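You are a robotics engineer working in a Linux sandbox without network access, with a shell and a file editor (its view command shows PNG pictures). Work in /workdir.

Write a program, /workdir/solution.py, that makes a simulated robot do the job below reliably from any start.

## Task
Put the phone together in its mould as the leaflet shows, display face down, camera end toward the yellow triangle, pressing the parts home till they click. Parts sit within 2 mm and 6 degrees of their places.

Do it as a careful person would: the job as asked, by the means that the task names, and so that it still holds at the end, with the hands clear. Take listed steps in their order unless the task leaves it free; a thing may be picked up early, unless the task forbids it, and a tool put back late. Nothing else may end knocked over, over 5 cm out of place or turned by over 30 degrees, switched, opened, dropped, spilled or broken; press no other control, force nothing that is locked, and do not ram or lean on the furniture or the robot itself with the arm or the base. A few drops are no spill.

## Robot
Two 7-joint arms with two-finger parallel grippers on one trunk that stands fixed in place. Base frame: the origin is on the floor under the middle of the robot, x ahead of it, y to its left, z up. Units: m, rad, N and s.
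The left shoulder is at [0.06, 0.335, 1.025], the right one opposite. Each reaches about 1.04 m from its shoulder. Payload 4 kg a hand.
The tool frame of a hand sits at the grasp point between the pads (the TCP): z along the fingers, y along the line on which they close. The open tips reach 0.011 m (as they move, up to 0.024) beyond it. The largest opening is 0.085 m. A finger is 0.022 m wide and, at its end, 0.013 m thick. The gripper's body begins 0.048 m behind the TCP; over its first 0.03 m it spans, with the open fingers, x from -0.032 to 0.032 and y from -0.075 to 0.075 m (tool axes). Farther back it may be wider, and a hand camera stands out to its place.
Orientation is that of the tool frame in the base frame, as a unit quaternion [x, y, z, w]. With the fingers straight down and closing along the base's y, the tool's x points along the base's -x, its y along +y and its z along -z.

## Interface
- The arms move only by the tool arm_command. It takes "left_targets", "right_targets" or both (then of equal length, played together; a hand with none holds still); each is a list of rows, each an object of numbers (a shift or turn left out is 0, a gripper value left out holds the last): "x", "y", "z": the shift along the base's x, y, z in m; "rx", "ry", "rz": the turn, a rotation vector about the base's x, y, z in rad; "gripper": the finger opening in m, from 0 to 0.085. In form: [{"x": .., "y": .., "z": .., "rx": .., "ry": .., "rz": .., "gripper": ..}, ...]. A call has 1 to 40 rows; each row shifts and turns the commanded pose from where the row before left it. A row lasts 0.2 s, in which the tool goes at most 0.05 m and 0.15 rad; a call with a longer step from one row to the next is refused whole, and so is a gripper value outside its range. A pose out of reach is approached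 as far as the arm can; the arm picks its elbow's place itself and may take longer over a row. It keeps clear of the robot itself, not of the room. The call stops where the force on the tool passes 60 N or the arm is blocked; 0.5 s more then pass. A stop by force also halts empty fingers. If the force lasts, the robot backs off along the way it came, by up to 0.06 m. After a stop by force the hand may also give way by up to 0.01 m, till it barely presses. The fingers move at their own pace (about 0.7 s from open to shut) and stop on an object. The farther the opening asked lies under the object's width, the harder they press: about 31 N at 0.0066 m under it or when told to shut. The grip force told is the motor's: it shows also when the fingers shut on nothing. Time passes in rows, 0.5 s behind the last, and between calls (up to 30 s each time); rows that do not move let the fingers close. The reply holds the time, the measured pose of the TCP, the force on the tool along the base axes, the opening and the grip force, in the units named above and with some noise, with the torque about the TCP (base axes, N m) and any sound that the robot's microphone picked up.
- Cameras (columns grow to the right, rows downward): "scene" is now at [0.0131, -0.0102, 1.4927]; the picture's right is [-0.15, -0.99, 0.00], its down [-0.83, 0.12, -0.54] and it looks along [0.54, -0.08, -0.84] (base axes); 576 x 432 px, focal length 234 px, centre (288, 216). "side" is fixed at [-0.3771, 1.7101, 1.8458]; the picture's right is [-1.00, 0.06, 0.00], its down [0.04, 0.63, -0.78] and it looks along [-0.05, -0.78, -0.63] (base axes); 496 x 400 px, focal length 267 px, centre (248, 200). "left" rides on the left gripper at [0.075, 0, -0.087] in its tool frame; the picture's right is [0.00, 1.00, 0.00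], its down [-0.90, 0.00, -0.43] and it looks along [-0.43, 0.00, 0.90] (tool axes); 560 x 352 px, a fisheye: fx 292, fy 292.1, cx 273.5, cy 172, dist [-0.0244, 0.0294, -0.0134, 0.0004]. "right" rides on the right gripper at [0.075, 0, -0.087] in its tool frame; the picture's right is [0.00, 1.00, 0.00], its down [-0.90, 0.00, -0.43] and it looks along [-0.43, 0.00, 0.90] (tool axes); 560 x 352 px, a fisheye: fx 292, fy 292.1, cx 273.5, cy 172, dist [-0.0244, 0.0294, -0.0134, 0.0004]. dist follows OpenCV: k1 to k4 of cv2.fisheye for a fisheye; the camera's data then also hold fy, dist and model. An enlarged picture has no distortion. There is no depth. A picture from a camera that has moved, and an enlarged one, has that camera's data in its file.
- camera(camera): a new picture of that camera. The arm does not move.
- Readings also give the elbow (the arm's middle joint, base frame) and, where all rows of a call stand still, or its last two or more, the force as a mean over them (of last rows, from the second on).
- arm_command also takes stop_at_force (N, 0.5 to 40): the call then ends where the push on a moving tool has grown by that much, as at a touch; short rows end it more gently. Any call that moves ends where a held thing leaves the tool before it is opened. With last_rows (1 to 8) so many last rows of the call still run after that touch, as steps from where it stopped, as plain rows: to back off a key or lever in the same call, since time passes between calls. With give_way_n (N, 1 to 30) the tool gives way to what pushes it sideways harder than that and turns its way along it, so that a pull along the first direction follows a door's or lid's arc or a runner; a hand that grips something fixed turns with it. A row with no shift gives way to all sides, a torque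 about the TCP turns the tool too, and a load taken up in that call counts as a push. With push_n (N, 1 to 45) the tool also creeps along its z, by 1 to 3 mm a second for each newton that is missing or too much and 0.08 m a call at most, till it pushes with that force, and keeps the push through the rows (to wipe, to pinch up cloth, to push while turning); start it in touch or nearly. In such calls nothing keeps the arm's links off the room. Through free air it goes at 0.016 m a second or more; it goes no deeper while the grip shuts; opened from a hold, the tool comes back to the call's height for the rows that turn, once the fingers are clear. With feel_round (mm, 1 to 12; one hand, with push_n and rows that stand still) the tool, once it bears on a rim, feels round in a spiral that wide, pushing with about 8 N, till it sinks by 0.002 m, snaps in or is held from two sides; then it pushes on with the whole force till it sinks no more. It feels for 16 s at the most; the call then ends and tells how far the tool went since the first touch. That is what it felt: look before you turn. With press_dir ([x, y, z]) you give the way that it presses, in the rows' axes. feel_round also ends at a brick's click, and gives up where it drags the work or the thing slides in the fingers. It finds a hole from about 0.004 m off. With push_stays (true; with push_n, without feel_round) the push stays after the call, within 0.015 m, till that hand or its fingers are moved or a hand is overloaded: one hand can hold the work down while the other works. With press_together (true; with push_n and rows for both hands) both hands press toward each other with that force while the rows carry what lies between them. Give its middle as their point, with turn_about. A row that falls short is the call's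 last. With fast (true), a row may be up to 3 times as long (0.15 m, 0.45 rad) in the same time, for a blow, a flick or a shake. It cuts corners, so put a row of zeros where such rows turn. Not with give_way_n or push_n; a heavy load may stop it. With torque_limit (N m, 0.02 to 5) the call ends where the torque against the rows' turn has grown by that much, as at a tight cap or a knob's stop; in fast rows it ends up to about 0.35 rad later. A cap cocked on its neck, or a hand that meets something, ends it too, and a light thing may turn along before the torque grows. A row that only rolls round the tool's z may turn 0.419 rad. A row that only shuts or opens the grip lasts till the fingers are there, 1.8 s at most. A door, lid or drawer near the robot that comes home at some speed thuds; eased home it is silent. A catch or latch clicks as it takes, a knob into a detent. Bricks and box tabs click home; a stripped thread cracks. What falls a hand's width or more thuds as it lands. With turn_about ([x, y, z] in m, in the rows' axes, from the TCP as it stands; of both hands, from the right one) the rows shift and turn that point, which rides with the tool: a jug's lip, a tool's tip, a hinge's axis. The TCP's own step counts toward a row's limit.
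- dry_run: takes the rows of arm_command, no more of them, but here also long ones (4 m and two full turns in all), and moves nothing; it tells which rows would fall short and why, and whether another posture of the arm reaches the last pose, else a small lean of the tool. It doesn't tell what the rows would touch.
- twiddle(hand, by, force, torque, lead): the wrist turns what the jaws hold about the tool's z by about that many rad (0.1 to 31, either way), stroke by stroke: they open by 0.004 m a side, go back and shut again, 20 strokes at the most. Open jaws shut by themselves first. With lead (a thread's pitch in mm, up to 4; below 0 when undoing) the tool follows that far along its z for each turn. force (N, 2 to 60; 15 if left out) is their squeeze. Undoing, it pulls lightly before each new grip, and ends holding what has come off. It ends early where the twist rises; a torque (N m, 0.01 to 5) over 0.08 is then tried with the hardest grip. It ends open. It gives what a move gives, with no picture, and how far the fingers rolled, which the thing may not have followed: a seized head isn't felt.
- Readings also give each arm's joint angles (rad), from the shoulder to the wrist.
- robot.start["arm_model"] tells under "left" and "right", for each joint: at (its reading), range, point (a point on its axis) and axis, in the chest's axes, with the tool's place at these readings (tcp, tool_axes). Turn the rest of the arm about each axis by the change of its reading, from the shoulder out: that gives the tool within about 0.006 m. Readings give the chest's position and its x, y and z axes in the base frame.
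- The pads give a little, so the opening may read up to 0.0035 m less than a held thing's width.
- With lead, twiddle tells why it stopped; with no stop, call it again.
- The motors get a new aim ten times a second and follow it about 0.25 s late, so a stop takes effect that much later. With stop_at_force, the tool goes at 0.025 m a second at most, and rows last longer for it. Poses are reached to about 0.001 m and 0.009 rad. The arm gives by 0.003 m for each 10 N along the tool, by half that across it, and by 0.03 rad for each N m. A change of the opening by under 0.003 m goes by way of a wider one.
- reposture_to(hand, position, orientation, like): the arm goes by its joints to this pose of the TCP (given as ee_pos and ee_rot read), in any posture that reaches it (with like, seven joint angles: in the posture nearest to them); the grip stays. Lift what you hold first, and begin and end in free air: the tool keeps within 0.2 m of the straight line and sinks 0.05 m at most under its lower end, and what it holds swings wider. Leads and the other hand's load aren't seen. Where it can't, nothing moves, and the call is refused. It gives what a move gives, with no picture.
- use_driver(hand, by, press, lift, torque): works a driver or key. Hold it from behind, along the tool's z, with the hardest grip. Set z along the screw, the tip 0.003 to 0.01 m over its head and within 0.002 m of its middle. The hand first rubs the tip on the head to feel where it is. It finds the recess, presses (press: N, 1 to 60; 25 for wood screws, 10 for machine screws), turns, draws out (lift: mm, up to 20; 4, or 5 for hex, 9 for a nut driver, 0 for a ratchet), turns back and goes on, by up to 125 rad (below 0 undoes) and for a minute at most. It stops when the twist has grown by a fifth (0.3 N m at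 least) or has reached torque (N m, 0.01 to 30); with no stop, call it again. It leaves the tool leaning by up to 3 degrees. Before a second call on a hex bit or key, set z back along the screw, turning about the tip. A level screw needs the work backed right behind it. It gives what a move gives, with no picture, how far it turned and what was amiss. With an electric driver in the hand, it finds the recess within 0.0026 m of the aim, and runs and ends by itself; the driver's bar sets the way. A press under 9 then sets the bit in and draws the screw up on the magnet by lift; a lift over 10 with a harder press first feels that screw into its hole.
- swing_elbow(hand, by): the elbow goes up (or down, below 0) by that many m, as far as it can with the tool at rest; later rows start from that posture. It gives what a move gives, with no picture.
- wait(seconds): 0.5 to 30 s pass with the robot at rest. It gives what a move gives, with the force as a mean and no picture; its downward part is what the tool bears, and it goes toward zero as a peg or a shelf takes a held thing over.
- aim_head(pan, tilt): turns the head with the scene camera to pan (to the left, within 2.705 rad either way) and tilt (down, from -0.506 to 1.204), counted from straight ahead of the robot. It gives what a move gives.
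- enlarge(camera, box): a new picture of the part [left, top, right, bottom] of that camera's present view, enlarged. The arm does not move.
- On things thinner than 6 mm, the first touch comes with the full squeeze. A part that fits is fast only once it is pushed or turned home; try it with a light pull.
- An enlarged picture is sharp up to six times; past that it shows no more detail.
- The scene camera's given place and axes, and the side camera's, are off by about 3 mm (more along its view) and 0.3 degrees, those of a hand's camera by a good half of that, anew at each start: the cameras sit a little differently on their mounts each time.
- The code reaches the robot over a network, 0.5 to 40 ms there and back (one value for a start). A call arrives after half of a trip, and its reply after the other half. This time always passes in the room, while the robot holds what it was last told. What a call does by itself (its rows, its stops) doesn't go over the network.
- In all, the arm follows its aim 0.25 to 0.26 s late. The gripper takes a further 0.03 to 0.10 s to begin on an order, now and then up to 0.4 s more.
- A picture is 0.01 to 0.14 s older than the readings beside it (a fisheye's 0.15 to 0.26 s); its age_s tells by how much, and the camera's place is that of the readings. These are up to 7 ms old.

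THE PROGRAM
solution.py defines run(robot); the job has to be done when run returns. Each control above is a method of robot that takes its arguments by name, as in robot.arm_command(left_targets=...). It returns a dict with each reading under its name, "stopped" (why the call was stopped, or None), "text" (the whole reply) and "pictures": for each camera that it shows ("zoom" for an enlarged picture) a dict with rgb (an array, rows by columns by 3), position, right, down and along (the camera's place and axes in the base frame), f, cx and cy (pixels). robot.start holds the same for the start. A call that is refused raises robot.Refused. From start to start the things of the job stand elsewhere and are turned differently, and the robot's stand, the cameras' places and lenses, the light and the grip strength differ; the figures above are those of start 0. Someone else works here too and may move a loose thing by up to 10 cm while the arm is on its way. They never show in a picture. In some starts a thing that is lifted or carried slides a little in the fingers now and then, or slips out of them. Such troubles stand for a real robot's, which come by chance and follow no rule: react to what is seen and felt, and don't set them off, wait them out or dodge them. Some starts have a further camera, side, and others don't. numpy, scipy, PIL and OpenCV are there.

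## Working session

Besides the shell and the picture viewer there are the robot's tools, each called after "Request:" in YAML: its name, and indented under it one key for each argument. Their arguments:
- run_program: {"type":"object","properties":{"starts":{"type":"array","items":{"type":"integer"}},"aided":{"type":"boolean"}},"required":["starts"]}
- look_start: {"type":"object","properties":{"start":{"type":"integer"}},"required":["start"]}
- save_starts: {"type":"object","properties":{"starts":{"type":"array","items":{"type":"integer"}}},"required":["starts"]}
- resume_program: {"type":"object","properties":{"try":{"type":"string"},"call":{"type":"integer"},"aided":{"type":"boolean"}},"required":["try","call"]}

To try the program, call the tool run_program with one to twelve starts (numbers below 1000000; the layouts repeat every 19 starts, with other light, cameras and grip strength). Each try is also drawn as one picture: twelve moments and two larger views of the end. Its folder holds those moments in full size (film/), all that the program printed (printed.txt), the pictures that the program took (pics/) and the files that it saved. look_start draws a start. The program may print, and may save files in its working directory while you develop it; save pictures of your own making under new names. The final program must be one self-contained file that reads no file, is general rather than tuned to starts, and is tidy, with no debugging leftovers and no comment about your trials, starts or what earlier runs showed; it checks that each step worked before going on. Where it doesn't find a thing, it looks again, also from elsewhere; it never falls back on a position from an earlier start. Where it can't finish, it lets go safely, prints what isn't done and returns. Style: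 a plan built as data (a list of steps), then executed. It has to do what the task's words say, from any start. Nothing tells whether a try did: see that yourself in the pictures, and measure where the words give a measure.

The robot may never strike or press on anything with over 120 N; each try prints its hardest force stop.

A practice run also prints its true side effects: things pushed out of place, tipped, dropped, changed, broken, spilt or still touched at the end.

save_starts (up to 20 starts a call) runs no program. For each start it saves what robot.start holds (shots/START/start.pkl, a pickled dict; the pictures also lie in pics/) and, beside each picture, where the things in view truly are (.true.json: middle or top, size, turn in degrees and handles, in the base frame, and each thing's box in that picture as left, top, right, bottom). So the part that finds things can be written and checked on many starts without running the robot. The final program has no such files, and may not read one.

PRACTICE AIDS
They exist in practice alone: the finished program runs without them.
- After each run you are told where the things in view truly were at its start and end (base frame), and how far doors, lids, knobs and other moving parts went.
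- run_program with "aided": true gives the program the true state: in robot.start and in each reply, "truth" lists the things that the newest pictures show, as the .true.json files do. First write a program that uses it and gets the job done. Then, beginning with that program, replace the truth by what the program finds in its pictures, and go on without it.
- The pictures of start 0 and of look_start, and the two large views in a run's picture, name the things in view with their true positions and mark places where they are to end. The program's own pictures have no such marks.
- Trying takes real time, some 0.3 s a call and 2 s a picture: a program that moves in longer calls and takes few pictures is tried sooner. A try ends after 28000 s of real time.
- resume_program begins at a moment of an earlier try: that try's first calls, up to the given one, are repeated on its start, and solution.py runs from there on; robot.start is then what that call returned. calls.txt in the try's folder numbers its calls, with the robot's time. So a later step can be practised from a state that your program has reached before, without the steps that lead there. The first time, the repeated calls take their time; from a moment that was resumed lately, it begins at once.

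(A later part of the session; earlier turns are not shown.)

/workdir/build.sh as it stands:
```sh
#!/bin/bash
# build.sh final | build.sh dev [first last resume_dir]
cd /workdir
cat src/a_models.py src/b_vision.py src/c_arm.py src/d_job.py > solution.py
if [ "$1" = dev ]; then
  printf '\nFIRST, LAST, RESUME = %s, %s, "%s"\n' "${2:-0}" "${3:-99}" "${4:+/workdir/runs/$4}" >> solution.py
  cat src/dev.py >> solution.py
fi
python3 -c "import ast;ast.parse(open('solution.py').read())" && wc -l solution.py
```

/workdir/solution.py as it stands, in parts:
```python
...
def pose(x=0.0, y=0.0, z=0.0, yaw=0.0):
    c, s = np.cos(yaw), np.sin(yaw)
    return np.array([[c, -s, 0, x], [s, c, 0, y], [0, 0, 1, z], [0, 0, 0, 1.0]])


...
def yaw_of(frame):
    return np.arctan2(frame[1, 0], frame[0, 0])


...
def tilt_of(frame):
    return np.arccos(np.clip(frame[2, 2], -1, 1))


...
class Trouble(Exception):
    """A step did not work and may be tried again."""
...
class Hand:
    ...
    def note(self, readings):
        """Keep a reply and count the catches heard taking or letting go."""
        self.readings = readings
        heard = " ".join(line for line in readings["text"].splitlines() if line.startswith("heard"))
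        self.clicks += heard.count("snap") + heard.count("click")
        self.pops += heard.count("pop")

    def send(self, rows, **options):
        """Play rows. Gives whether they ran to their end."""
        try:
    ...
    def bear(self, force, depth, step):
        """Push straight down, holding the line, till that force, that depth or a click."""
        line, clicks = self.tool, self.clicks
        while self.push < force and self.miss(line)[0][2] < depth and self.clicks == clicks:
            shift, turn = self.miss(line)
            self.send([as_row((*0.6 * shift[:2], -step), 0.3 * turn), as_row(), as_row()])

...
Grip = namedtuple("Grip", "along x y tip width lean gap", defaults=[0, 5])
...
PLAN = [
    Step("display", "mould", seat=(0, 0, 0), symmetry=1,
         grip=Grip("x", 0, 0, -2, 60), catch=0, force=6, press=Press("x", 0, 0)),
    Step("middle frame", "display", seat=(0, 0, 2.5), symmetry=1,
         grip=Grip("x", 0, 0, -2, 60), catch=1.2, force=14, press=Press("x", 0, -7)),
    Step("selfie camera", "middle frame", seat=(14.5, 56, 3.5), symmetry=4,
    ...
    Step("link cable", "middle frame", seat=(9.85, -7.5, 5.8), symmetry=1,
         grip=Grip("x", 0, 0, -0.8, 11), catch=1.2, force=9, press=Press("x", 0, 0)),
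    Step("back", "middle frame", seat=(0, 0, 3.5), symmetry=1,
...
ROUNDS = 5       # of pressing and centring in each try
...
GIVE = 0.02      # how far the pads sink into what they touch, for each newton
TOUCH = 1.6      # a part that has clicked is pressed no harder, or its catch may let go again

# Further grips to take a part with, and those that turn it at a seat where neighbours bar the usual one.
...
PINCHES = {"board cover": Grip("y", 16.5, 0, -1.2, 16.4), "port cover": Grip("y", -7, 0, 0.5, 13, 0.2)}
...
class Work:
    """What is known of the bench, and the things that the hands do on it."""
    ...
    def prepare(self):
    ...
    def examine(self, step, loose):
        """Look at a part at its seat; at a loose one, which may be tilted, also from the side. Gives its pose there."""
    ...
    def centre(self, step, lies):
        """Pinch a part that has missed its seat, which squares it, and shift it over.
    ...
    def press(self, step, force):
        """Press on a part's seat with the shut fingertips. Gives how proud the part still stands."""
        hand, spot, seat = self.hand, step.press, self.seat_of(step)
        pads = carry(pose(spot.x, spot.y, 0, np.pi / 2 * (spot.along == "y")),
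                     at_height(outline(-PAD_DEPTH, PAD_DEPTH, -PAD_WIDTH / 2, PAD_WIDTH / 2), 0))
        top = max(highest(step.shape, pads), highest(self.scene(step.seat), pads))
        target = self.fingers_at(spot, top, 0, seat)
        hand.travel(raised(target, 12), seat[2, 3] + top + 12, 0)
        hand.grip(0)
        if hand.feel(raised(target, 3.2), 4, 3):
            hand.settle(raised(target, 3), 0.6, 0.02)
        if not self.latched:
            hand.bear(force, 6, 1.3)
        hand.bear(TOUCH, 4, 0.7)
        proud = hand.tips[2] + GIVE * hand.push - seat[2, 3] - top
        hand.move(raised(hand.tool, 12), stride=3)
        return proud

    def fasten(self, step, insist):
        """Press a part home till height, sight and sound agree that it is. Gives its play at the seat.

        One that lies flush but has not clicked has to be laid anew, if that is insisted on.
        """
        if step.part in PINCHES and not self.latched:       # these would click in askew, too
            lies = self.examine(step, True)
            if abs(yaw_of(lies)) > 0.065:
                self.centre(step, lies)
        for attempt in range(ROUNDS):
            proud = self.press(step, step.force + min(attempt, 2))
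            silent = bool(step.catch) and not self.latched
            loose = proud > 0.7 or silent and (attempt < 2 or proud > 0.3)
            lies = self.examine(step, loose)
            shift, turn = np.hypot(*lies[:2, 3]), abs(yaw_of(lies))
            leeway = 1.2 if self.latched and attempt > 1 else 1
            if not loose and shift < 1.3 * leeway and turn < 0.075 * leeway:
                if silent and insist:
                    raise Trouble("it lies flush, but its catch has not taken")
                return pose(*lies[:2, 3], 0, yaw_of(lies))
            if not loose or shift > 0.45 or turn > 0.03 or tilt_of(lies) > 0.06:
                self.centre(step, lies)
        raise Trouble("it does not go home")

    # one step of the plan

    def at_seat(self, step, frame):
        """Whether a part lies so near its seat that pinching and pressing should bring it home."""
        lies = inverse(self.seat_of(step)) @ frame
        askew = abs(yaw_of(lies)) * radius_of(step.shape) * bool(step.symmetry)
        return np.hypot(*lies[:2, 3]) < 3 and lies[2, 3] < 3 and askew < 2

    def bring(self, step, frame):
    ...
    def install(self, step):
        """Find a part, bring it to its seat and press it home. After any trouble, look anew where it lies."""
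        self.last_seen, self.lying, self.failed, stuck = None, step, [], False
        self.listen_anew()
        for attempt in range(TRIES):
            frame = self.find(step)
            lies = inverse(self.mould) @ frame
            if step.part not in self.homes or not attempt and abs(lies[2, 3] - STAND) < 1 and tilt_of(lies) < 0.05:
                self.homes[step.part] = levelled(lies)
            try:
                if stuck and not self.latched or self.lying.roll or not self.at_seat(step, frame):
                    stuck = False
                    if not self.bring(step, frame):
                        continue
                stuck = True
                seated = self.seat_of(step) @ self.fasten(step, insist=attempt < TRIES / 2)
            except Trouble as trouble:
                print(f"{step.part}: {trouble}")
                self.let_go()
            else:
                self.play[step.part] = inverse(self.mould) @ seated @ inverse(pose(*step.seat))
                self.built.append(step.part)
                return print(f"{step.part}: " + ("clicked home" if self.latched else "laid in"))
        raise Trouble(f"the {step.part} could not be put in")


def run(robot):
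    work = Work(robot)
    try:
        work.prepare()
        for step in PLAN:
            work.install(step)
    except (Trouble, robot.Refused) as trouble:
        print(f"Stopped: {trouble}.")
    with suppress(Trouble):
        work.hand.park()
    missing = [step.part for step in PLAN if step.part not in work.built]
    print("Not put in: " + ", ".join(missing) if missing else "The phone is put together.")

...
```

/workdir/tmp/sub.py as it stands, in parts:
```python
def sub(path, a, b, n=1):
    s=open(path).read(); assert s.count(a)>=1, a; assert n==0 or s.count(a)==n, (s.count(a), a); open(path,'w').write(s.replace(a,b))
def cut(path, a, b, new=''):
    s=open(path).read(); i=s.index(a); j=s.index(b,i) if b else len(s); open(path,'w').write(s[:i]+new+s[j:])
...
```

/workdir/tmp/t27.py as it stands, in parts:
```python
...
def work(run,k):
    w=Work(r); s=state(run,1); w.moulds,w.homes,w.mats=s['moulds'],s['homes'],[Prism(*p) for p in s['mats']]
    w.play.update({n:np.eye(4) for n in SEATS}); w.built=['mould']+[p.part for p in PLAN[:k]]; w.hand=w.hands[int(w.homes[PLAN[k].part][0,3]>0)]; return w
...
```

Request:
resume_program:
  try: "056_start44"
  call: 1014
  aided: true

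```text
start 44: the program ran to its end; ended at 1301 s after 123 calls; force stops 0; side effects: none; picture: runs/062_start44/film.png
truly, at the start (base frame, m): cleaned display middle [0.433, 0.298, 0.754], turned -90.0 degrees; earpiece middle [0.415, -0.118, 0.755], turned -92.0 degrees; selfie camera middle [0.463, -0.119, 0.755], turned -92.0 degrees; vibration motor middle [0.511, -0.12, 0.755], turned -92.0 degrees; middle frame middle [0.433, 0.208, 0.755], turned -90.0 degrees; main board middle [0.543, 0.298, 0.754], turned -90.0 degrees; board cover middle [0.543, 0.208, 0.754], turned -90.0 degrees; small battery middle [0.617, 0.298, 0.755], turned -90.0 degrees; link cable middle [0.617, 0.208, 0.755], turned -90.0 degrees; phone back middle [0.461, -0.029, 0.756], turned -92.0 degrees; charging board middle [0.581, -0.019, 0.755], turned -92.0 degrees; main camera middle [0.58, -0.077, 0.755], turned -92.0 degrees; wide camera middle [0.578, -0.135, 0.755], turned -92.0 degrees; loudspeaker middle [0.645, -0.021, 0.755], turned -92.0 degrees; port cover middle [0.644, -0.079, 0.755], turned -92.0 degrees; lens cover middle [0.642, -0.137, 0.754], turned -92.0 degrees
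truly, at the end (base frame, m): cleaned display middle [0.505, 0.085, 0.759], turned -90.0 degrees; earpiece middle [0.561, 0.085, 0.764], turned -90.0 degrees; selfie camera middle [0.562, 0.071, 0.764], turned -90.0 degrees; vibration motor middle [0.461, 0.063, 0.764], turned -92.0 degrees; middle frame middle [0.505, 0.085, 0.762], turned -90.0 degrees; main board middle [0.542, 0.086, 0.763], turned -90.0 degrees; board cover middle [0.545, 0.071, 0.765], turned -90.0 degrees; small battery middle [0.615, 0.296, 0.755], turned -95.0 degrees; link cable middle [0.497, 0.076, 0.765], turned -91.0 degrees; phone back middle [0.461, -0.029, 0.756], turned -92.0 degrees; charging board middle [0.581, -0.016, 0.755], turned -92.0 degrees; main camera middle [0.544, 0.104, 0.765], turned -90.0 degrees; wide camera middle [0.544, 0.09, 0.765], turned -90.0 degrees; loudspeaker middle [0.556, 0.019, 0.745], turned 70.0 degrees; port cover middle [0.644, -0.079, 0.755], turned -92.0 degrees; lens cover middle [0.642, -0.137, 0.754], turned -92.0 degrees
link cable: clicked home
R first 1 0 [('link cable', array([10., -7.,  7.]), -90.0, 0)]
R second press while latched 1 1
R popped? 0 0
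== done link cable calls 96 real 151s
```

```bash
cd /workdir; grep -v "locate\|score\|tri z\|inspect\|route\|register" runs/062_start44/log.txt | cut -c1-230; grep -c . runs/062_start44/calls.txt; grep -n "slipped" runs/056_start44/log.txt | head
```

```text
== 13 link cable (call 1014)
  [1020] find(6): FOUND roll 0.0 spin 0.0 [-122.93  111.26   -5.  ] [-0.   -0.   -0.12]
  [1020] ways(0): WAYS 4.2 b4.2 x [ 0.   0.  -0.8 11.   0.   5. ] tilt 0.00 | 3.0 b5.4 y [-0.    0.05 -2.   75.1   0.    5.  ] tilt 0.00 | 2.9 b5.4 y [-3.5   0.05 -2.   75.1   0.    5.  ] tilt 0.00
  [1024] settle(2): 0.0 miss [0.57 0.27 0.27] [-4.  0. -1.] tips [-122.66  110.7     0.74] w=19.2 gf=0.1 F=[0.1 0.3 0.2]
  [1033] settle(8): 0.0 miss [-0.13 -0.08  0.17] [-2.  0.  1.] tips [-123.01  111.39   -5.86] w=19.2 gf=0.0 F=[ 0.1 -0.1  0.2]
  [1034] grip(1): tips [-122.91  111.49   -5.97] w=10.8 gf=8.2 F=[-0.7 -0.1  0. ]
    ov9 in_hand link cable s=0.88 at [-122.13  110.95   23.5 ] deg [-0.12 -0.06 -0.22] moved [ 0.08  0.03 -0.  ]
    ov10 in_hand link cable s=0.74 at [ 9.56 -7.86 14.5 ] deg [ 0.11  0.01 -0.21] moved [-0.08  0.05 -0.  ]
  [1042] drop_of(0): 3.97
  [1058] settle(15): 0.0 miss [-0.14 -0.12 -0.23] [-6.  2.  2.] tips [ 9.41 -6.7   9.03] w=10.8 gf=8.0 F=[-0.5 -0.6  0. ]
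    ov12 in_hand link cable s=0.74 at [ 9.25 -7.05  9.9 ] deg [-0.    0.07 -0.09] moved [ 0.03 -0.05 -0.  ]
  [1060] drop_of(0): 3.97
  [1062] settle(2): 0.0 miss [-0.07  0.09  0.27] [ 0.  2. -0.] tips [ 9.46 -7.31  8.53] w=10.8 gf=8.3 F=[-0.8 -1.1 -0.5]
    ov14 in_hand link cable s=0.76 at [ 9.19 -7.72  9.5 ] deg [ 0.11 -0.33 -0.09] moved [-0.   -0.01 -0.  ]
  [1064] drop_of(0): 3.97
  [1076] settle(12): 0.0 miss [ 0.29  0.3  -0.33] [-2. -0.  3.] tips [ 9.61 -7.25  9.13] w=10.8 gf=8.3 F=[0.  0.  0.9]
    ov16 in_hand link cable s=0.77 at [ 9.53 -7.66 10.  ] deg [-0.01 -0.28 -0.32] moved [-0.  0. -0.]
  [1078] drop_of(0): 3.97
  [1088] settle(10): 0.0 miss [-0.18 -0.05 -0.43] [-6.  2. -0.] tips [ 9.51 -6.8   9.23] w=10.8 gf=8.1 F=[0.2 0.1 0.9]
    ov18 in_hand link cable s=0.78 at [ 9.44 -7.11 10.2 ] deg [ 0.11 -0.11 -0.09] moved [-0.  0. -0.]
  [1091] grip(1): tips [ 9.41 -6.91  9.23] w=12.1 gf=0.0 F=[0.1 0.3 1.1]
  [1094] grip(1): tips [10.45 -7.9  20.94] w=0.2 gf=15.6 F=[0.9 0.8 0.7]
  [1102] settle(7): 0.0 miss [0.37 0.3  0.25] [-2.  0.  3.] tips [ 9.71 -7.65 11.94] w=0.2 gf=16.0 F=[-1.4 -0.4  0. ]
  [1105] arm_command ['heard: snap']
  [1105] bear(3): clicks 1 10.6/-0 10.3/1 9.1/-0 tips [ 9.41 -7.95  9.14] w=0.2 gf=10.5 F=[-0.1  0.2 -0.5]
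  [1106] bear(1): clicks 1 8.8/4 tips [ 9.61 -7.55  8.84] w=0.2 gf=11.1 F=[-0.8  0.2  3.6]
  [1107] press(15): PROUD -0.29
    ov21 examine link cable s=0.74 at [10.09 -7.37  5.8 ] deg [-0.02  0.   -0.18] moved [-0.07 -0.09 -0.  ]
  [1110] examine(3): LIES [ 0.3  -0.05 -0.  ] deg [-0.02  0.   -0.05]
link cable: clicked home
  TRUTH [('link cable', [0.498, 0.075, 0.765], -90.0, 0, [0.764, 0.767])]
== done link cable calls 96 real 151s
R first 1 0 [('link cable', array([10., -7.,  7.]), -90.0, 0)]
  [1112] grip(1): tips [ 9.7  -8.05 21.45] w=0.0 gf=16.7 F=[ 0.   0.9 -0.6]
  [1114] settle(1): 0.0 miss [ 0.27  0.62 -0.05] [-2. -6. -5.] tips [10.41 -7.6  12.25] w=0.0 gf=16.8 F=[ 0.5 -0.2 -0.9]
  [1123] arm_command ['heard: pop']
  [1123] bear(9): clicks 1 12.5/0 11.4/-1 11.5/-0 9.5/-1 9.2/1 9.1/1 8.8/2 8.8/1 7.8/4 tips [11.21 -7.4   7.85] w=0.0 gf=11.1 F=[-0.6  0.3  3.5]
  [1124] press(14): PROUD -1.28
R second press while latched 1 1
  [1127] grip(1): tips [ 9.81 -6.9  21.25] w=0.0 gf=16.6 F=[-0.1 -0.6  0.4]
  [1129] settle(1): 0.0 miss [-0.47 -0.29 -0.35] [ 6. -0. -1.] tips [ 9.5  -6.85 12.55] w=0.0 gf=16.9 F=[ 0.1 -0.7  0.1]
  [1136] bear(7): clicks 0 11.7/1 10.6/0 8.5/-0 8.0/0 7.5/5 7.3/6 7.0/9 tips [10.05 -6.36  7.05] w=0.0 gf=11.1 F=[-1.7  0.5  9.4]
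  [1136] bear(0): clicks 0  tips [10.05 -6.36  7.05] w=0.0 gf=11.1 F=[-1.7  0.5  9.4]
  [1137] press(13): PROUD -1.97
R popped? 0 0
1137
```

```bash
cd /workdir; cat > tmp/p65.py <<'EOF'
import sys
sys.path.insert(0, "tmp")
from sub import *
sub(D, '''TOUCH = 1.6      # a part that has clicked is pressed no harder, or its catch may let go again
''', '')
sub(D, '''        if not self.latched:
            hand.bear(force, 6, 1.3)
        hand.bear(TOUCH, 4, 0.7)
''', '''        hand.bear(force, 6, 1)
''')
cut(D, '''    def fasten(self, step, insist):''', '''    # one step of the plan''', '''    def fasten(self, step, insist):
        """Press a part till it clicks or lies flush, and see that it is in its place. Gives its play at the seat.

        A catch that has taken may let go if it is pressed on. With insist, a part that stays silent is not accepted.
        """
        if step.part in PINCHES and not self.latched:       # these would click in askew, too
            lies = self.examine(step, True)
            if abs(yaw_of(lies)) > 0.065:
                self.centre(step, lies)
        for attempt in range(ROUNDS):
            proud = 0 if self.latched else self.press(step, step.force + min(attempt, 2))
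            silent = bool(step.catch) and not self.latched
            loose = (attempt < 2 or proud > 0.3) if silent else (proud > 0.7 and not self.latched)
            lies = self.examine(step, loose)
            shift, turn = np.hypot(*lies[:2, 3]), abs(yaw_of(lies))
            leeway = 1.2 if self.latched and attempt > 1 else 1
            if not loose and shift < 1.3 * leeway and turn < 0.075 * leeway:
                if silent and insist:
                    raise Trouble("it lies flush, but its catch has not taken")
                return pose(*lies[:2, 3], 0, yaw_of(lies))
            if not loose or shift > 0.45 or turn > 0.03 or tilt_of(lies) > 0.06:
                self.centre(step, lies)
        raise Trouble("it does not go home")

''')
sub(D, '''                return print(f"{step.part}: " + ("clicked home" if self.latched else "laid in"))
''', '''                return
''')
sub(D, '''grip=Grip("x", 0, 0, -0.8, 11), catch=1.2, force=9,''', '''grip=Grip("x", 0, 0, -0.8, 11), catch=1.2, force=5,''')
sub(D, '''    work = Work(robot)
    try:
        work.prepare()
        for step in PLAN:
            work.install(step)
''', '''    work, undone = Work(robot), [step.part for step in PLAN]
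    try:
        work.prepare()
        for step in PLAN:
            work.install(step)
            if work.latched or not step.catch:
                undone.remove(step.part)
''')
sub(D, '''    missing = [step.part for step in PLAN if step.part not in work.built]
    print("Not put in: " + ", ".join(missing) if missing else "The phone is put together.")''',
'''    print("Not home: " + ", ".join(undone) if undone else "The phone is put together.")''')
sub(C, '''        self.pops += heard.count("pop")
''', '''        self.pops += heard.count("pop")
        if "pop" in heard:
            print("A catch was heard to let go.")
''')
EOF
cat tmp/sub.py; python3 tmp/p65.py && ./build.sh final && python3 tmp/lint.py; awk 'length>120' solution.py; cp -r src tmp/src_v16; cp solution.py tmp/final_v16.py; diff tmp/final_v15.py solution.py
```

```text
def sub(path, a, b, n=1):
    s=open(path).read(); assert s.count(a)>=1, a; assert n==0 or s.count(a)==n, (s.count(a), a); open(path,'w').write(s.replace(a,b))
def cut(path, a, b, new=''):
    s=open(path).read(); i=s.index(a); j=s.index(b,i) if b else len(s); open(path,'w').write(s[:i]+new+s[j:])
A,B,C,D,DEV=['/workdir/src/'+n+'.py' for n in ('a_models','b_vision','c_arm','d_job','dev')]
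1717 solution.py
unused top []
View unused methods []
Trouble unused methods []
Hand unused methods []
Step unused methods []
Relief unused methods []
Work unused methods []
unread attrs set()
639a640,641
>         if "pop" in heard:
>             print("A catch was heard to let go.")
720c722
<         """Push straight down, holding the line, till that force or that depth. A click spares the rest of the force."""
---
>         """Push straight down, holding the line, till that force, that depth or a click."""
722c724
<         while self.push < (force if self.clicks == clicks else 3.5) and self.miss(line)[0][2] < depth:
---
>         while self.push < force and self.miss(line)[0][2] < depth and self.clicks == clicks:
839c841
<          grip=Grip("x", 0, 0, -0.8, 11), catch=1.2, force=9, press=Press("x", 0, 0)),
---
>          grip=Grip("x", 0, 0, -0.8, 11), catch=1.2, force=5, press=Press("x", 0, 0)),
1623c1625
<         hand.bear(force, 6, 1.3)
---
>         hand.bear(force, 6, 1)
1628,1629c1630,1634
<     def fasten(self, step):
<         """Press a part home till height, sight and sound agree that it is. Gives its play at the seat."""
---
>     def fasten(self, step, insist):
>         """Press a part till it clicks or lies flush, and see that it is in its place. Gives its play at the seat.
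> 
>         A catch that has taken may let go if it is pressed on. With insist, a part that stays silent is not accepted.
>         """
1635c1640
<             proud = self.press(step, step.force + min(attempt, 2))
---
>             proud = 0 if self.latched else self.press(step, step.force + min(attempt, 2))
1637c1642
<             loose = proud > 0.7 or silent and (attempt < 2 or proud > 0.3)
---
>             loose = (attempt < 2 or proud > 0.3) if silent else (proud > 0.7 and not self.latched)
1641a1647,1648
>                 if silent and insist:
>                     raise Trouble("it lies flush, but its catch has not taken")
1687c1694
<                 seated = self.seat_of(step) @ self.fasten(step)
---
>                 seated = self.seat_of(step) @ self.fasten(step, insist=attempt < TRIES / 2)
1699c1706
<     work = Work(robot)
---
>     work, undone = Work(robot), [step.part for step in PLAN]
1703a1711,1712
>             if work.latched or not step.catch:
>                 undone.remove(step.part)
1708,1709c1717
<     missing = [step.part for step in PLAN if step.part not in work.built]
<     print("Not put in: " + ", ".join(missing) if missing else "The phone is put together.")
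---
>     print("Not home: " + ", ".join(undone) if undone else "The phone is put together.")
```

Request:
run_program:
  starts: [62,63,64,65]

```text
start 62: the program ran to its end; ended at 1305 s after 1163 calls; force stops 0; side effects: none; picture: runs/063_start62/film.png
truly, at the start (base frame, m): cleaned display middle [0.495, 0.145, 0.754], turned -95.0 degrees; earpiece middle [0.437, -0.269, 0.755], turned -93.0 degrees; selfie camera middle [0.485, -0.271, 0.755], turned -93.0 degrees; vibration motor middle [0.533, -0.274, 0.755], turned -93.0 degrees; middle frame middle [0.486, 0.056, 0.755], turned -95.0 degrees; main board middle [0.605, 0.135, 0.754], turned -95.0 degrees; board cover middle [0.596, 0.045, 0.754], turned -95.0 degrees; small battery middle [0.678, 0.128, 0.755], turned -95.0 degrees; link cable middle [0.67, 0.038, 0.755], turned -95.0 degrees; phone back middle [0.485, -0.181, 0.756], turned -93.0 degrees; charging board middle [0.606, -0.174, 0.755], turned -93.0 degrees; main camera middle [0.603, -0.232, 0.755], turned -93.0 degrees; wide camera middle [0.6, -0.29, 0.755], turned -93.0 degrees; loudspeaker middle [0.67, -0.177, 0.755], turned -93.0 degrees; port cover middle [0.667, -0.235, 0.755], turned -93.0 degrees; lens cover middle [0.664, -0.293, 0.754], turned -93.0 degrees
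truly, at the end (base frame, m): cleaned display middle [0.555, -0.065, 0.759], turned -90.0 degrees; earpiece middle [0.611, -0.065, 0.764], turned -90.0 degrees; selfie camera middle [0.61, -0.079, 0.764], turned -90.0 degrees; vibration motor middle [0.51, -0.087, 0.764], turned -91.0 degrees; middle frame middle [0.555, -0.065, 0.762], turned -90.0 degrees; main board middle [0.591, -0.065, 0.763], turned -90.0 degrees; board cover middle [0.595, -0.08, 0.766], turned -90.0 degrees; small battery middle [0.547, -0.065, 0.764], turned -89.0 degrees; link cable middle [0.547, -0.075, 0.765], turned -89.0 degrees; phone back middle [0.555, -0.065, 0.765], turned -90.0 degrees; charging board middle [0.505, -0.073, 0.764], turned -91.0 degrees; main camera middle [0.593, -0.046, 0.765], turned -89.0 degrees; wide camera middle [0.593, -0.06, 0.765], turned -91.0 degrees; loudspeaker middle [0.504, -0.053, 0.764], turned -89.0 degrees; port cover middle [0.5, -0.073, 0.765], turned -90.0 degrees; lens cover middle [0.593, -0.053, 0.77], turned -90.0 degrees
The phone is put together.

start 63: the program ran to its end; ended at 1462 s after 1306 calls; force stops 0; side effects: none; picture: runs/063_start63/film.png
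truly, at the start (base frame, m): cleaned display middle [0.433, 0.298, 0.754], turned -90.0 degrees; earpiece middle [0.415, -0.118, 0.755], turned -92.0 degrees; selfie camera middle [0.463, -0.119, 0.755], turned -92.0 degrees; vibration motor middle [0.511, -0.12, 0.755], turned -92.0 degrees; middle frame middle [0.433, 0.208, 0.755], turned -90.0 degrees; main board middle [0.543, 0.298, 0.754], turned -90.0 degrees; board cover middle [0.543, 0.208, 0.754], turned -90.0 degrees; small battery middle [0.617, 0.298, 0.755], turned -90.0 degrees; link cable middle [0.617, 0.208, 0.755], turned -90.0 degrees; phone back middle [0.461, -0.029, 0.756], turned -92.0 degrees; charging board middle [0.581, -0.019, 0.755], turned -92.0 degrees; main camera middle [0.58, -0.077, 0.755], turned -92.0 degrees; wide camera middle [0.578, -0.135, 0.755], turned -92.0 degrees; loudspeaker middle [0.645, -0.021, 0.755], turned -92.0 degrees; port cover middle [0.644, -0.079, 0.755], turned -92.0 degrees; lens cover middle [0.642, -0.137, 0.754], turned -92.0 degrees
truly, at the end (base frame, m): cleaned display middle [0.505, 0.085, 0.759], turned -90.0 degrees; earpiece middle [0.561, 0.084, 0.764], turned -90.0 degrees; selfie camera middle [0.561, 0.07, 0.764], turned -90.0 degrees; vibration motor middle [0.461, 0.062, 0.764], turned -83.0 degrees; middle frame middle [0.505, 0.085, 0.762], turned -90.0 degrees; main board middle [0.542, 0.085, 0.763], turned -90.0 degrees; board cover middle [0.545, 0.07, 0.766], turned -90.0 degrees; small battery middle [0.498, 0.085, 0.764], turned -90.0 degrees; link cable middle [0.497, 0.075, 0.765], turned -90.0 degrees; phone back middle [0.505, 0.085, 0.765], turned -90.0 degrees; charging board middle [0.455, 0.077, 0.764],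 turned -93.0 degrees; main camera middle [0.544, 0.103, 0.765], turned -90.0 degrees; wide camera middle [0.544, 0.089, 0.765], turned -88.0 degrees; loudspeaker middle [0.455, 0.097, 0.764], turned -90.0 degrees; port cover middle [0.451, 0.077, 0.765], turned -91.0 degrees; lens cover middle [0.544, 0.097, 0.77], turned -90.0 degrees
port cover: the fingers did not close on it
The phone is put together.

start 64: the program ran to its end; ended at 1088 s after 971 calls; force stops 0; side effects: none; picture: runs/063_start64/film.png
truly, at the start (base frame, m): cleaned display middle [0.443, 0.275, 0.754], turned -93.0 degrees; earpiece middle [0.38, -0.107, 0.755], turned -91.0 degrees; selfie camera middle [0.428, -0.108, 0.755], turned -91.0 degrees; vibration motor middle [0.476, -0.11, 0.755], turned -91.0 degrees; middle frame middle [0.438, 0.185, 0.755], turned -93.0 degrees; main board middle [0.553, 0.269, 0.754], turned -93.0 degrees; board cover middle [0.548, 0.179, 0.754], turned -93.0 degrees; small battery middle [0.627, 0.265, 0.755], turned -93.0 degrees; link cable middle [0.622, 0.175, 0.755], turned -93.0 degrees; phone back middle [0.426, -0.018, 0.756], turned -91.0 degrees; charging board middle [0.546, -0.008, 0.755], turned -91.0 degrees; main camera middle [0.545, -0.066, 0.755], turned -91.0 degrees; wide camera middle [0.543, -0.124, 0.755], turned -91.0 degrees; loudspeaker middle [0.61, -0.01, 0.755], turned -91.0 degrees; port cover middle [0.609, -0.068, 0.755], turned -91.0 degrees; lens cover middle [0.607, -0.126, 0.754], turned -91.0 degrees
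truly, at the end (base frame, m): cleaned display middle [0.505, 0.085, 0.759], turned -90.0 degrees; earpiece middle [0.56, 0.085, 0.764], turned -90.0 degrees; selfie camera middle [0.561, 0.071, 0.764], turned -90.0 degrees; vibration motor middle [0.46, 0.062, 0.764], turned -92.0 degrees; middle frame middle [0.505, 0.085, 0.762], turned -90.0 degrees; main board middle [0.541, 0.085, 0.763], turned -90.0 degrees; board cover middle [0.545, 0.07, 0.766], turned -90.0 degrees; small battery middle [0.497, 0.085, 0.764], turned -90.0 degrees; link cable middle [0.497, 0.075, 0.765], turned -90.0 degrees; phone back middle [0.505, 0.085, 0.765], turned -90.0 degrees; charging board middle [0.454, 0.078, 0.764], turned -90.0 degrees; main camera middle [0.544, 0.103, 0.765], turned -90.0 degrees; wide camera middle [0.543, 0.09, 0.765], turned -90.0 degrees; loudspeaker middle [0.454, 0.097, 0.764], turned -90.0 degrees; port cover middle [0.45, 0.078, 0.765], turned -89.0 degrees; lens cover middle [0.543, 0.097, 0.77], turned -90.0 degrees
The phone is put together.

start 65: the program ran to its end; ended at 1150 s after 1027 calls; force stops 0; side effects: none; picture: runs/063_start65/film.png
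truly, at the start (base frame, m): cleaned display middle [0.437, 0.239, 0.754], turned -91.0 degrees; earpiece middle [0.408, -0.163, 0.755], turned -85.0 degrees; selfie camera middle [0.456, -0.159, 0.755], turned -85.0 degrees; vibration motor middle [0.504, -0.155, 0.755], turned -85.0 degrees; middle frame middle [0.436, 0.149, 0.755], turned -91.0 degrees; main board middle [0.547, 0.237, 0.754], turned -91.0 degrees; board cover middle [0.546, 0.147, 0.754], turned -91.0 degrees; small battery middle [0.621, 0.236, 0.755], turned -91.0 degrees; link cable middle [0.62, 0.146, 0.755], turned -91.0 degrees; phone back middle [0.445, -0.07, 0.756], turned -85.0 degrees; charging board middle [0.563, -0.047, 0.755], turned -85.0 degrees; main camera middle [0.568, -0.105, 0.755], turned -85.0 degrees; wide camera middle [0.573, -0.163, 0.755], turned -85.0 degrees; loudspeaker middle [0.627, -0.042, 0.755], turned -85.0 degrees; port cover middle [0.632, -0.1, 0.755], turned -85.0 degrees; lens cover middle [0.636, -0.158, 0.754], turned -85.0 degrees
truly, at the end (base frame, m): cleaned display middle [0.505, 0.035, 0.759], turned -90.0 degrees; earpiece middle [0.561, 0.035, 0.764], turned -90.0 degrees; selfie camera middle [0.561, 0.02, 0.764], turned -90.0 degrees; vibration motor middle [0.461, 0.013, 0.764], turned -89.0 degrees; middle frame middle [0.505, 0.035, 0.762], turned -90.0 degrees; main board middle [0.542, 0.035, 0.763], turned -90.0 degrees; board cover middle [0.545, 0.02, 0.766], turned -91.0 degrees; small battery middle [0.498, 0.035, 0.764], turned -90.0 degrees; link cable middle [0.497, 0.025, 0.765], turned -90.0 degrees; phone back middle [0.505, 0.035, 0.765], turned -90.0 degrees; charging board middle [0.455, 0.028, 0.764], turned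 -90.0 degrees; main camera middle [0.544, 0.053, 0.765], turned -90.0 degrees; wide camera middle [0.544, 0.04, 0.765], turned -89.0 degrees; loudspeaker middle [0.455, 0.047, 0.764], turned -90.0 degrees; port cover middle [0.451, 0.028, 0.765], turned -93.0 degrees; lens cover middle [0.544, 0.047, 0.77], turned -90.0 degrees
The phone is put together.
```

```bash
cd /workdir; cmp solution.py tmp/final_v16.py && cmp solution.py runs/063_start62/solution.py && echo "solution.py = build of run 063"; ls runs | tail -6; for s in 62 63 64 65; do echo "== $s"; cat runs/063_start$s/printed.txt; done; uptime; ps aux --sort=-%cpu | head -4 | cut -c1-150
```

```text
solution.py = build of run 063
061_start61
062_start44
063_start62
063_start63
063_start64
063_start65
== 62
The phone is put together.
== 63
port cover: the fingers did not close on it
The phone is put together.
== 64
The phone is put together.
== 65
The phone is put together.
 07:58:13 up 15:27,  0 users,  load average: 0.00, 0.00, 0.02
USER       PID %CPU %MEM    VSZ   RSS TTY      STAT START   TIME COMMAND
root         1  0.3  0.3  69128 14308 ?        S<Ll Dec21   3:07 /process_api --firecracker-init --addr 0.0.0.0:2024 --max-ws-buffer-size 32768 --bloc
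root        48  0.0  0.0      0     0 ?        S    Dec21   0:11 [kswapd0]
```

```bash
cd /workdir; for r in runs/06[013]_start* runs/057_start*; do f=$(ls $r/pics/*_zoom.png | head -1); echo "$r born $(stat -c %w $r | cut -c12-19) sol $(stat -c %y $r/solution.py | cut -c12-19) firstpic $(stat -c %y $f | cut -c12-19) calls $(stat -c %y $r/calls.txt | cut -c12-19) film $(stat -c %y $r/film.png | cut -c12-19) n=$(wc -l < $r/calls.txt)"; done; nproc
```

```text
runs/060_start51 born 05:32:02 sol 05:32:02 firstpic 00:00:00 calls 00:00:00 film 00:00:00 n=1222
runs/060_start52 born 05:32:03 sol 05:32:03 firstpic 00:00:00 calls 00:00:00 film 00:00:00 n=1387
runs/060_start53 born 05:32:25 sol 05:32:25 firstpic 00:00:00 calls 00:00:00 film 00:00:00 n=1056
runs/060_start54 born 05:32:03 sol 05:32:03 firstpic 00:00:00 calls 00:00:00 film 00:00:00 n=1196
runs/060_start55 born 05:32:02 sol 05:32:02 firstpic 00:00:00 calls 00:00:00 film 00:00:00 n=1243
runs/060_start56 born 05:32:24 sol 05:32:24 firstpic 00:00:00 calls 00:00:00 film 00:00:00 n=997
runs/061_start57 born 06:09:44 sol 06:09:44 firstpic 00:00:00 calls 00:00:00 film 00:00:00 n=1029
runs/061_start58 born 06:09:45 sol 06:09:45 firstpic 00:00:00 calls 00:00:00 film 00:00:00 n=1169
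runs/061_start59 born 06:09:45 sol 06:09:45 firstpic 00:00:00 calls 00:00:00 film 00:00:00 n=1216
runs/061_start61 born 06:09:44 sol 06:09:44 firstpic 00:00:00 calls 00:00:00 film 00:00:00 n=1055
runs/063_start62 born 07:08:39 sol 07:08:39 firstpic 00:00:00 calls 00:00:00 film 00:00:00 n=1163
runs/063_start63 born 07:08:39 sol 07:08:39 firstpic 00:00:00 calls 00:00:00 film 00:00:00 n=1306
runs/063_start64 born 07:08:38 sol 07:08:38 firstpic 00:00:00 calls 00:00:00 film 00:00:00 n=971
runs/063_start65 born 07:08:39 sol 07:08:39 firstpic 00:00:00 calls 00:00:00 film 00:00:00 n=1027
runs/057_start45 born 03:58:14 sol 03:58:14 firstpic 00:00:00 calls 00:00:00 film 00:00:00 n=991
runs/057_start46 born 03:58:15 sol 03:58:15 firstpic 00:00:00 calls 00:00:00 film 00:00:00 n=1761
runs/057_start47 born 03:58:48 sol 03:58:48 firstpic 00:00:00 calls 00:00:00 film 00:00:00 n=1092
runs/057_start48 born 03:58:14 sol 03:58:14 firstpic 00:00:00 calls 00:00:00 film 00:00:00 n=1076
runs/057_start49 born 03:58:15 sol 03:58:15 firstpic 00:00:00 calls 00:00:00 film 00:00:00 n=1096
runs/057_start50 born 03:58:47 sol 03:58:47 firstpic 00:00:00 calls 00:00:00 film 00:00:00 n=1268
2
```

Request:
run_program:
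  starts: [66,67,68,69,70]

```text
start 66: the program ran to its end; ended at 1157 s after 1040 calls; force stops 0; side effects: none; picture: runs/064_start66/film.png
truly, at the start (base frame, m): cleaned display middle [0.526, 0.141, 0.754], turned -93.0 degrees; earpiece middle [0.481, -0.262, 0.755], turned -93.0 degrees; selfie camera middle [0.529, -0.265, 0.755], turned -93.0 degrees; vibration motor middle [0.577, -0.267, 0.755], turned -93.0 degrees; middle frame middle [0.521, 0.051, 0.755], turned -93.0 degrees; main board middle [0.636, 0.135, 0.754], turned -93.0 degrees; board cover middle [0.631, 0.045, 0.754], turned -93.0 degrees; small battery middle [0.71, 0.132, 0.755], turned -93.0 degrees; link cable middle [0.705, 0.042, 0.755], turned -93.0 degrees; phone back middle [0.529, -0.175, 0.756], turned -93.0 degrees; charging board middle [0.65, -0.168, 0.755], turned -93.0 degrees; main camera middle [0.647, -0.226, 0.755], turned -93.0 degrees; wide camera middle [0.644, -0.284, 0.755], turned -93.0 degrees; port cover middle [0.711, -0.229, 0.755], turned -93.0 degrees; lens cover middle [0.708, -0.287, 0.754], turned -93.0 degrees; press lid middle [0.632, -0.54, 0.792], turned to -0.0 degrees (shut 0.0, open 105.0)
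truly, at the end (base frame, m): cleaned display middle [0.555, -0.065, 0.759], turned -90.0 degrees; earpiece middle [0.611, -0.066, 0.764], turned -90.0 degrees; selfie camera middle [0.611, -0.08, 0.764], turned -90.0 degrees; middle frame middle [0.555, -0.065, 0.762], turned -90.0 degrees; main board middle [0.592, -0.065, 0.763], turned -90.0 degrees; board cover middle [0.596, -0.08, 0.766], turned -90.0 degrees; small battery middle [0.548, -0.065, 0.764], turned -90.0 degrees; link cable middle [0.548, -0.075, 0.765], turned -91.0 degrees; phone back middle [0.555, -0.065, 0.765], turned -90.0 degrees; charging board middle [0.505, -0.072, 0.764], turned -90.0 degrees; main camera middle [0.594, -0.047, 0.765], turned -90.0 degrees; port cover middle [0.501, -0.072, 0.765], turned -90.0 degrees; lens cover middle [0.594, -0.053, 0.77], turned -91.0 degrees; clamp bar middle [0.501, 0.358, 0.758], turned -90.0 degrees; clamp bar middle [0.501, 0.302, 0.758], turned -90.0 degrees; spacer sleeve middle [0.465, 0.24, 0.762], turned -90.0 degrees
truly, parts that move: press lid turns from 0 (shut) to 105 (open) degrees: -0 at the start, -0 to -0 on the way, -0 at the end
The phone is put together.

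start 67: the program ran to its end; ended at 1327 s after 1184 calls; force stops 0; side effects: none; picture: runs/064_start67/film.png
truly, at the start (base frame, m): cleaned display middle [0.493, 0.234, 0.754], turned -93.0 degrees; earpiece middle [0.482, -0.178, 0.755], turned -83.0 degrees; selfie camera middle [0.529, -0.172, 0.755], turned -83.0 degrees; vibration motor middle [0.577, -0.166, 0.755], turned -83.0 degrees; middle frame middle [0.488, 0.144, 0.755], turned -93.0 degrees; main board middle [0.603, 0.228, 0.754], turned -93.0 degrees; board cover middle [0.598, 0.138, 0.754], turned -93.0 degrees; small battery middle [0.677, 0.224, 0.755], turned -93.0 degrees; link cable middle [0.672, 0.134, 0.755], turned -93.0 degrees; phone back middle [0.515, -0.083, 0.756], turned -83.0 degrees; charging board middle [0.632, -0.056, 0.755], turned -83.0 degrees; main camera middle [0.639, -0.113, 0.755], turned -83.0 degrees; wide camera middle [0.646, -0.171, 0.755], turned -83.0 degrees; loudspeaker middle [0.696, -0.048, 0.755], turned -83.0 degrees; port cover middle [0.703, -0.105, 0.755], turned -83.0 degrees; lens cover middle [0.71, -0.163, 0.754], turned -83.0 degrees
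truly, at the end (base frame, m): cleaned display middle [0.555, 0.035, 0.759], turned -90.0 degrees; earpiece middle [0.611, 0.035, 0.764], turned -90.0 degrees; selfie camera middle [0.611, 0.021, 0.764], turned -89.0 degrees; vibration motor middle [0.511, 0.013, 0.764], turned -84.0 degrees; middle frame middle [0.555, 0.035, 0.762], turned -90.0 degrees; main board middle [0.592, 0.035, 0.763], turned -90.0 degrees; board cover middle [0.596, 0.02, 0.766], turned -90.0 degrees; small battery middle [0.548, 0.035, 0.764], turned -90.0 degrees; link cable middle [0.548, 0.025, 0.765], turned -90.0 degrees; phone back middle [0.555, 0.035, 0.765], turned -90.0 degrees; charging board middle [0.505, 0.028, 0.764], turned -90.0 degrees; main camera middle [0.594, 0.054, 0.765], turned -89.0 degrees; wide camera middle [0.594, 0.04, 0.765], turned -90.0 degrees; loudspeaker middle [0.505, 0.047, 0.764], turned -90.0 degrees; port cover middle [0.501, 0.028, 0.765], turned -89.0 degrees; lens cover middle [0.594, 0.047, 0.77], turned -90.0 degrees
The phone is put together.

start 68: the program ran to its end; ended at 1350 s after 1198 calls; force stops 0; side effects: none; picture: runs/064_start68/film.png
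truly, at the start (base frame, m): cleaned display middle [0.449, 0.251, 0.754], turned -93.0 degrees; earpiece middle [0.417, -0.152, 0.755], turned -91.0 degrees; selfie camera middle [0.465, -0.153, 0.755], turned -91.0 degrees; vibration motor middle [0.513, -0.155, 0.755], turned -91.0 degrees; middle frame middle [0.444, 0.161, 0.755], turned -93.0 degrees; main board middle [0.559, 0.245, 0.754], turned -93.0 degrees; board cover middle [0.554, 0.156, 0.754], turned -93.0 degrees; small battery middle [0.632, 0.242, 0.755], turned -93.0 degrees; link cable middle [0.628, 0.152, 0.755], turned -93.0 degrees; phone back middle [0.463, -0.063, 0.756], turned -91.0 degrees; charging board middle [0.583, -0.053, 0.755], turned -91.0 degrees; main camera middle [0.582, -0.111, 0.755], turned -91.0 degrees; wide camera middle [0.58, -0.169, 0.755], turned -91.0 degrees; loudspeaker middle [0.647, -0.055, 0.755], turned -91.0 degrees; port cover middle [0.646, -0.113, 0.755], turned -91.0 degrees; lens cover middle [0.644, -0.171, 0.754], turned -91.0 degrees
truly, at the end (base frame, m): cleaned display middle [0.505, 0.035, 0.759], turned -90.0 degrees; earpiece middle [0.561, 0.035, 0.764], turned -90.0 degrees; selfie camera middle [0.561, 0.021, 0.764], turned -90.0 degrees; vibration motor middle [0.461, 0.013, 0.764], turned -95.0 degrees; middle frame middle [0.505, 0.035, 0.762], turned -90.0 degrees; main board middle [0.542, 0.035, 0.763], turned -90.0 degrees; board cover middle [0.545, 0.02, 0.766], turned -90.0 degrees; small battery middle [0.498, 0.035, 0.764], turned -90.0 degrees; link cable middle [0.497, 0.025, 0.765], turned -90.0 degrees; phone back middle [0.505, 0.035, 0.765], turned -90.0 degrees; charging board middle [0.455, 0.028, 0.764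], turned -90.0 degrees; main camera middle [0.544, 0.054, 0.765], turned -89.0 degrees; wide camera middle [0.544, 0.04, 0.765], turned -90.0 degrees; loudspeaker middle [0.455, 0.047, 0.764], turned -90.0 degrees; port cover middle [0.451, 0.028, 0.765], turned -88.0 degrees; lens cover middle [0.544, 0.047, 0.77], turned -90.0 degrees
The phone is put together.

start 69: the program ran to its end; ended at 1335 s after 1176 calls; force stops 0; side effects: none; picture: runs/064_start69/film.png
truly, at the start (base frame, m): cleaned display middle [0.542, 0.128, 0.754], turned -86.0 degrees; earpiece middle [0.535, -0.267, 0.755], turned -85.0 degrees; selfie camera middle [0.583, -0.263, 0.755], turned -85.0 degrees; vibration motor middle [0.631, -0.258, 0.755], turned -85.0 degrees; middle frame middle [0.549, 0.038, 0.755], turned -86.0 degrees; main board middle [0.652, 0.135, 0.754], turned -86.0 degrees; board cover middle [0.658, 0.046, 0.754], turned -86.0 degrees; small battery middle [0.726, 0.141, 0.755], turned -86.0 degrees; link cable middle [0.732, 0.051, 0.755], turned -86.0 degrees; phone back middle [0.571, -0.174, 0.756], turned -85.0 degrees; charging board middle [0.689, -0.15, 0.755], turned -85.0 degrees; main camera middle [0.694, -0.207, 0.755], turned -85.0 degrees; wide camera middle [0.7, -0.265, 0.755], turned -85.0 degrees; loudspeaker middle [0.753, -0.144, 0.755], turned -85.0 degrees; port cover middle [0.758, -0.202, 0.755], turned -85.0 degrees; lens cover middle [0.763, -0.259, 0.754], turned -85.0 degrees
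truly, at the end (base frame, m): cleaned display middle [0.605, -0.065, 0.759], turned -90.0 degrees; earpiece middle [0.661, -0.065, 0.764], turned -90.0 degrees; selfie camera middle [0.66, -0.079, 0.764], turned -90.0 degrees; vibration motor middle [0.561, -0.088, 0.764], turned -88.0 degrees; middle frame middle [0.605, -0.065, 0.762], turned -90.0 degrees; main board middle [0.641, -0.065, 0.763], turned -90.0 degrees; board cover middle [0.645, -0.08, 0.766], turned -90.0 degrees; small battery middle [0.597, -0.065, 0.764], turned -90.0 degrees; link cable middle [0.597, -0.075, 0.765], turned -89.0 degrees; phone back middle [0.605, -0.065, 0.765], turned -90.0 degrees; charging board middle [0.554, -0.073, 0.764], turned -89.0 degrees; main camera middle [0.643, -0.046, 0.765], turned -90.0 degrees; wide camera middle [0.643, -0.06, 0.765], turned -89.0 degrees; loudspeaker middle [0.554, -0.053, 0.764], turned -90.0 degrees; port cover middle [0.55, -0.073, 0.765], turned -88.0 degrees; lens cover middle [0.643, -0.053, 0.77], turned -90.0 degrees
The phone is put together.

start 70: the program ran to its end; ended at 1262 s after 1101 calls; force stops 0; side effects: none; picture: runs/064_start70/film.png
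truly, at the start (base frame, m): cleaned display middle [0.417, 0.144, 0.754], turned -101.0 degrees; earpiece middle [0.363, -0.265, 0.755], turned -93.0 degrees; selfie camera middle [0.411, -0.267, 0.755], turned -93.0 degrees; vibration motor middle [0.459, -0.27, 0.755], turned -93.0 degrees; middle frame middle [0.401, 0.056, 0.755], turned -100.0 degrees; main board middle [0.525, 0.124, 0.754], turned -101.0 degrees; board cover middle [0.509, 0.035, 0.754], turned -101.0 degrees; small battery middle [0.598, 0.11, 0.755], turned -100.0 degrees; link cable middle [0.582, 0.022, 0.755], turned -100.0 degrees; phone back middle [0.411, -0.177, 0.756], turned -93.0 degrees; charging board middle [0.531, -0.17, 0.755], turned -93.0 degrees; main camera middle [0.529, -0.228, 0.755], turned -93.0 degrees; wide camera middle [0.526, -0.286, 0.755], turned -93.0 degrees; loudspeaker middle [0.595, -0.172, 0.755], turned -93.0 degrees; port cover middle [0.593, -0.23, 0.755], turned -93.0 degrees; lens cover middle [0.59, -0.288, 0.754], turned -93.0 degrees
truly, at the end (base frame, m): cleaned display middle [0.455, -0.065, 0.759], turned -90.0 degrees; earpiece middle [0.511, -0.065, 0.764], turned -89.0 degrees; selfie camera middle [0.511, -0.079, 0.764], turned -90.0 degrees; middle frame middle [0.455, -0.065, 0.762], turned -90.0 degrees; main board middle [0.492, -0.065, 0.763], turned -90.0 degrees; board cover middle [0.495, -0.08, 0.766], turned -90.0 degrees; small battery middle [0.447, -0.065, 0.764], turned -90.0 degrees; link cable middle [0.447, -0.075, 0.765], turned -90.0 degrees; phone back middle [0.455, -0.065, 0.765], turned -90.0 degrees; charging board middle [0.405, -0.072, 0.764], turned -90.0 degrees; main camera middle [0.494, -0.046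, 0.765], turned -90.0 degrees; wide camera middle [0.494, -0.06, 0.765], turned -90.0 degrees; loudspeaker middle [0.405, -0.053, 0.764], turned -91.0 degrees; port cover middle [0.401, -0.072, 0.765], turned -91.0 degrees; lens cover middle [0.494, -0.053, 0.77], turned -90.0 degrees; clamp bar middle [0.401, 0.358, 0.758], turned -90.0 degrees
The phone is put together.
```

```bash
cd /workdir; cmp solution.py runs/064_start66/solution.py && echo "solution.py = tested build"; grep -n -i "open(\|pickle\|truth\|imwrite\|start [0-9]\|trial\|debug" solution.py; awk 'length>120' solution.py
python3 - <<'EOF'
import glob, cv2, numpy as np, os
ims = []
for run, ks in (("064_start66", (14, 15, 16, 1)), ("064_start70", (14, 15, 16, 1)), ("061_start61", (15, 16, 17, 18))):
    ids = sorted(int(os.path.basename(f).split('_')[0]) for f in glob.glob(f'runs/{run}/pics/*_zoom.png'))
    for k in ks:
        im = cv2.resize(cv2.imread(f'runs/{run}/pics/{ids[-k]:03d}_zoom.png'), (400, 400), interpolation=cv2.INTER_AREA)[::-1, ::-1].copy()
        cv2.putText(im, f"{run} {ids[-k]}", (3, 18), 0, 0.6, (0, 255, 255), 2); ims.append(im)
cv2.imwrite('tmp/last.png', np.vstack([np.hstack(ims[i:i + 4]) for i in range(0, 12, 4)]))
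EOF
```

```text
solution.py = tested build
```

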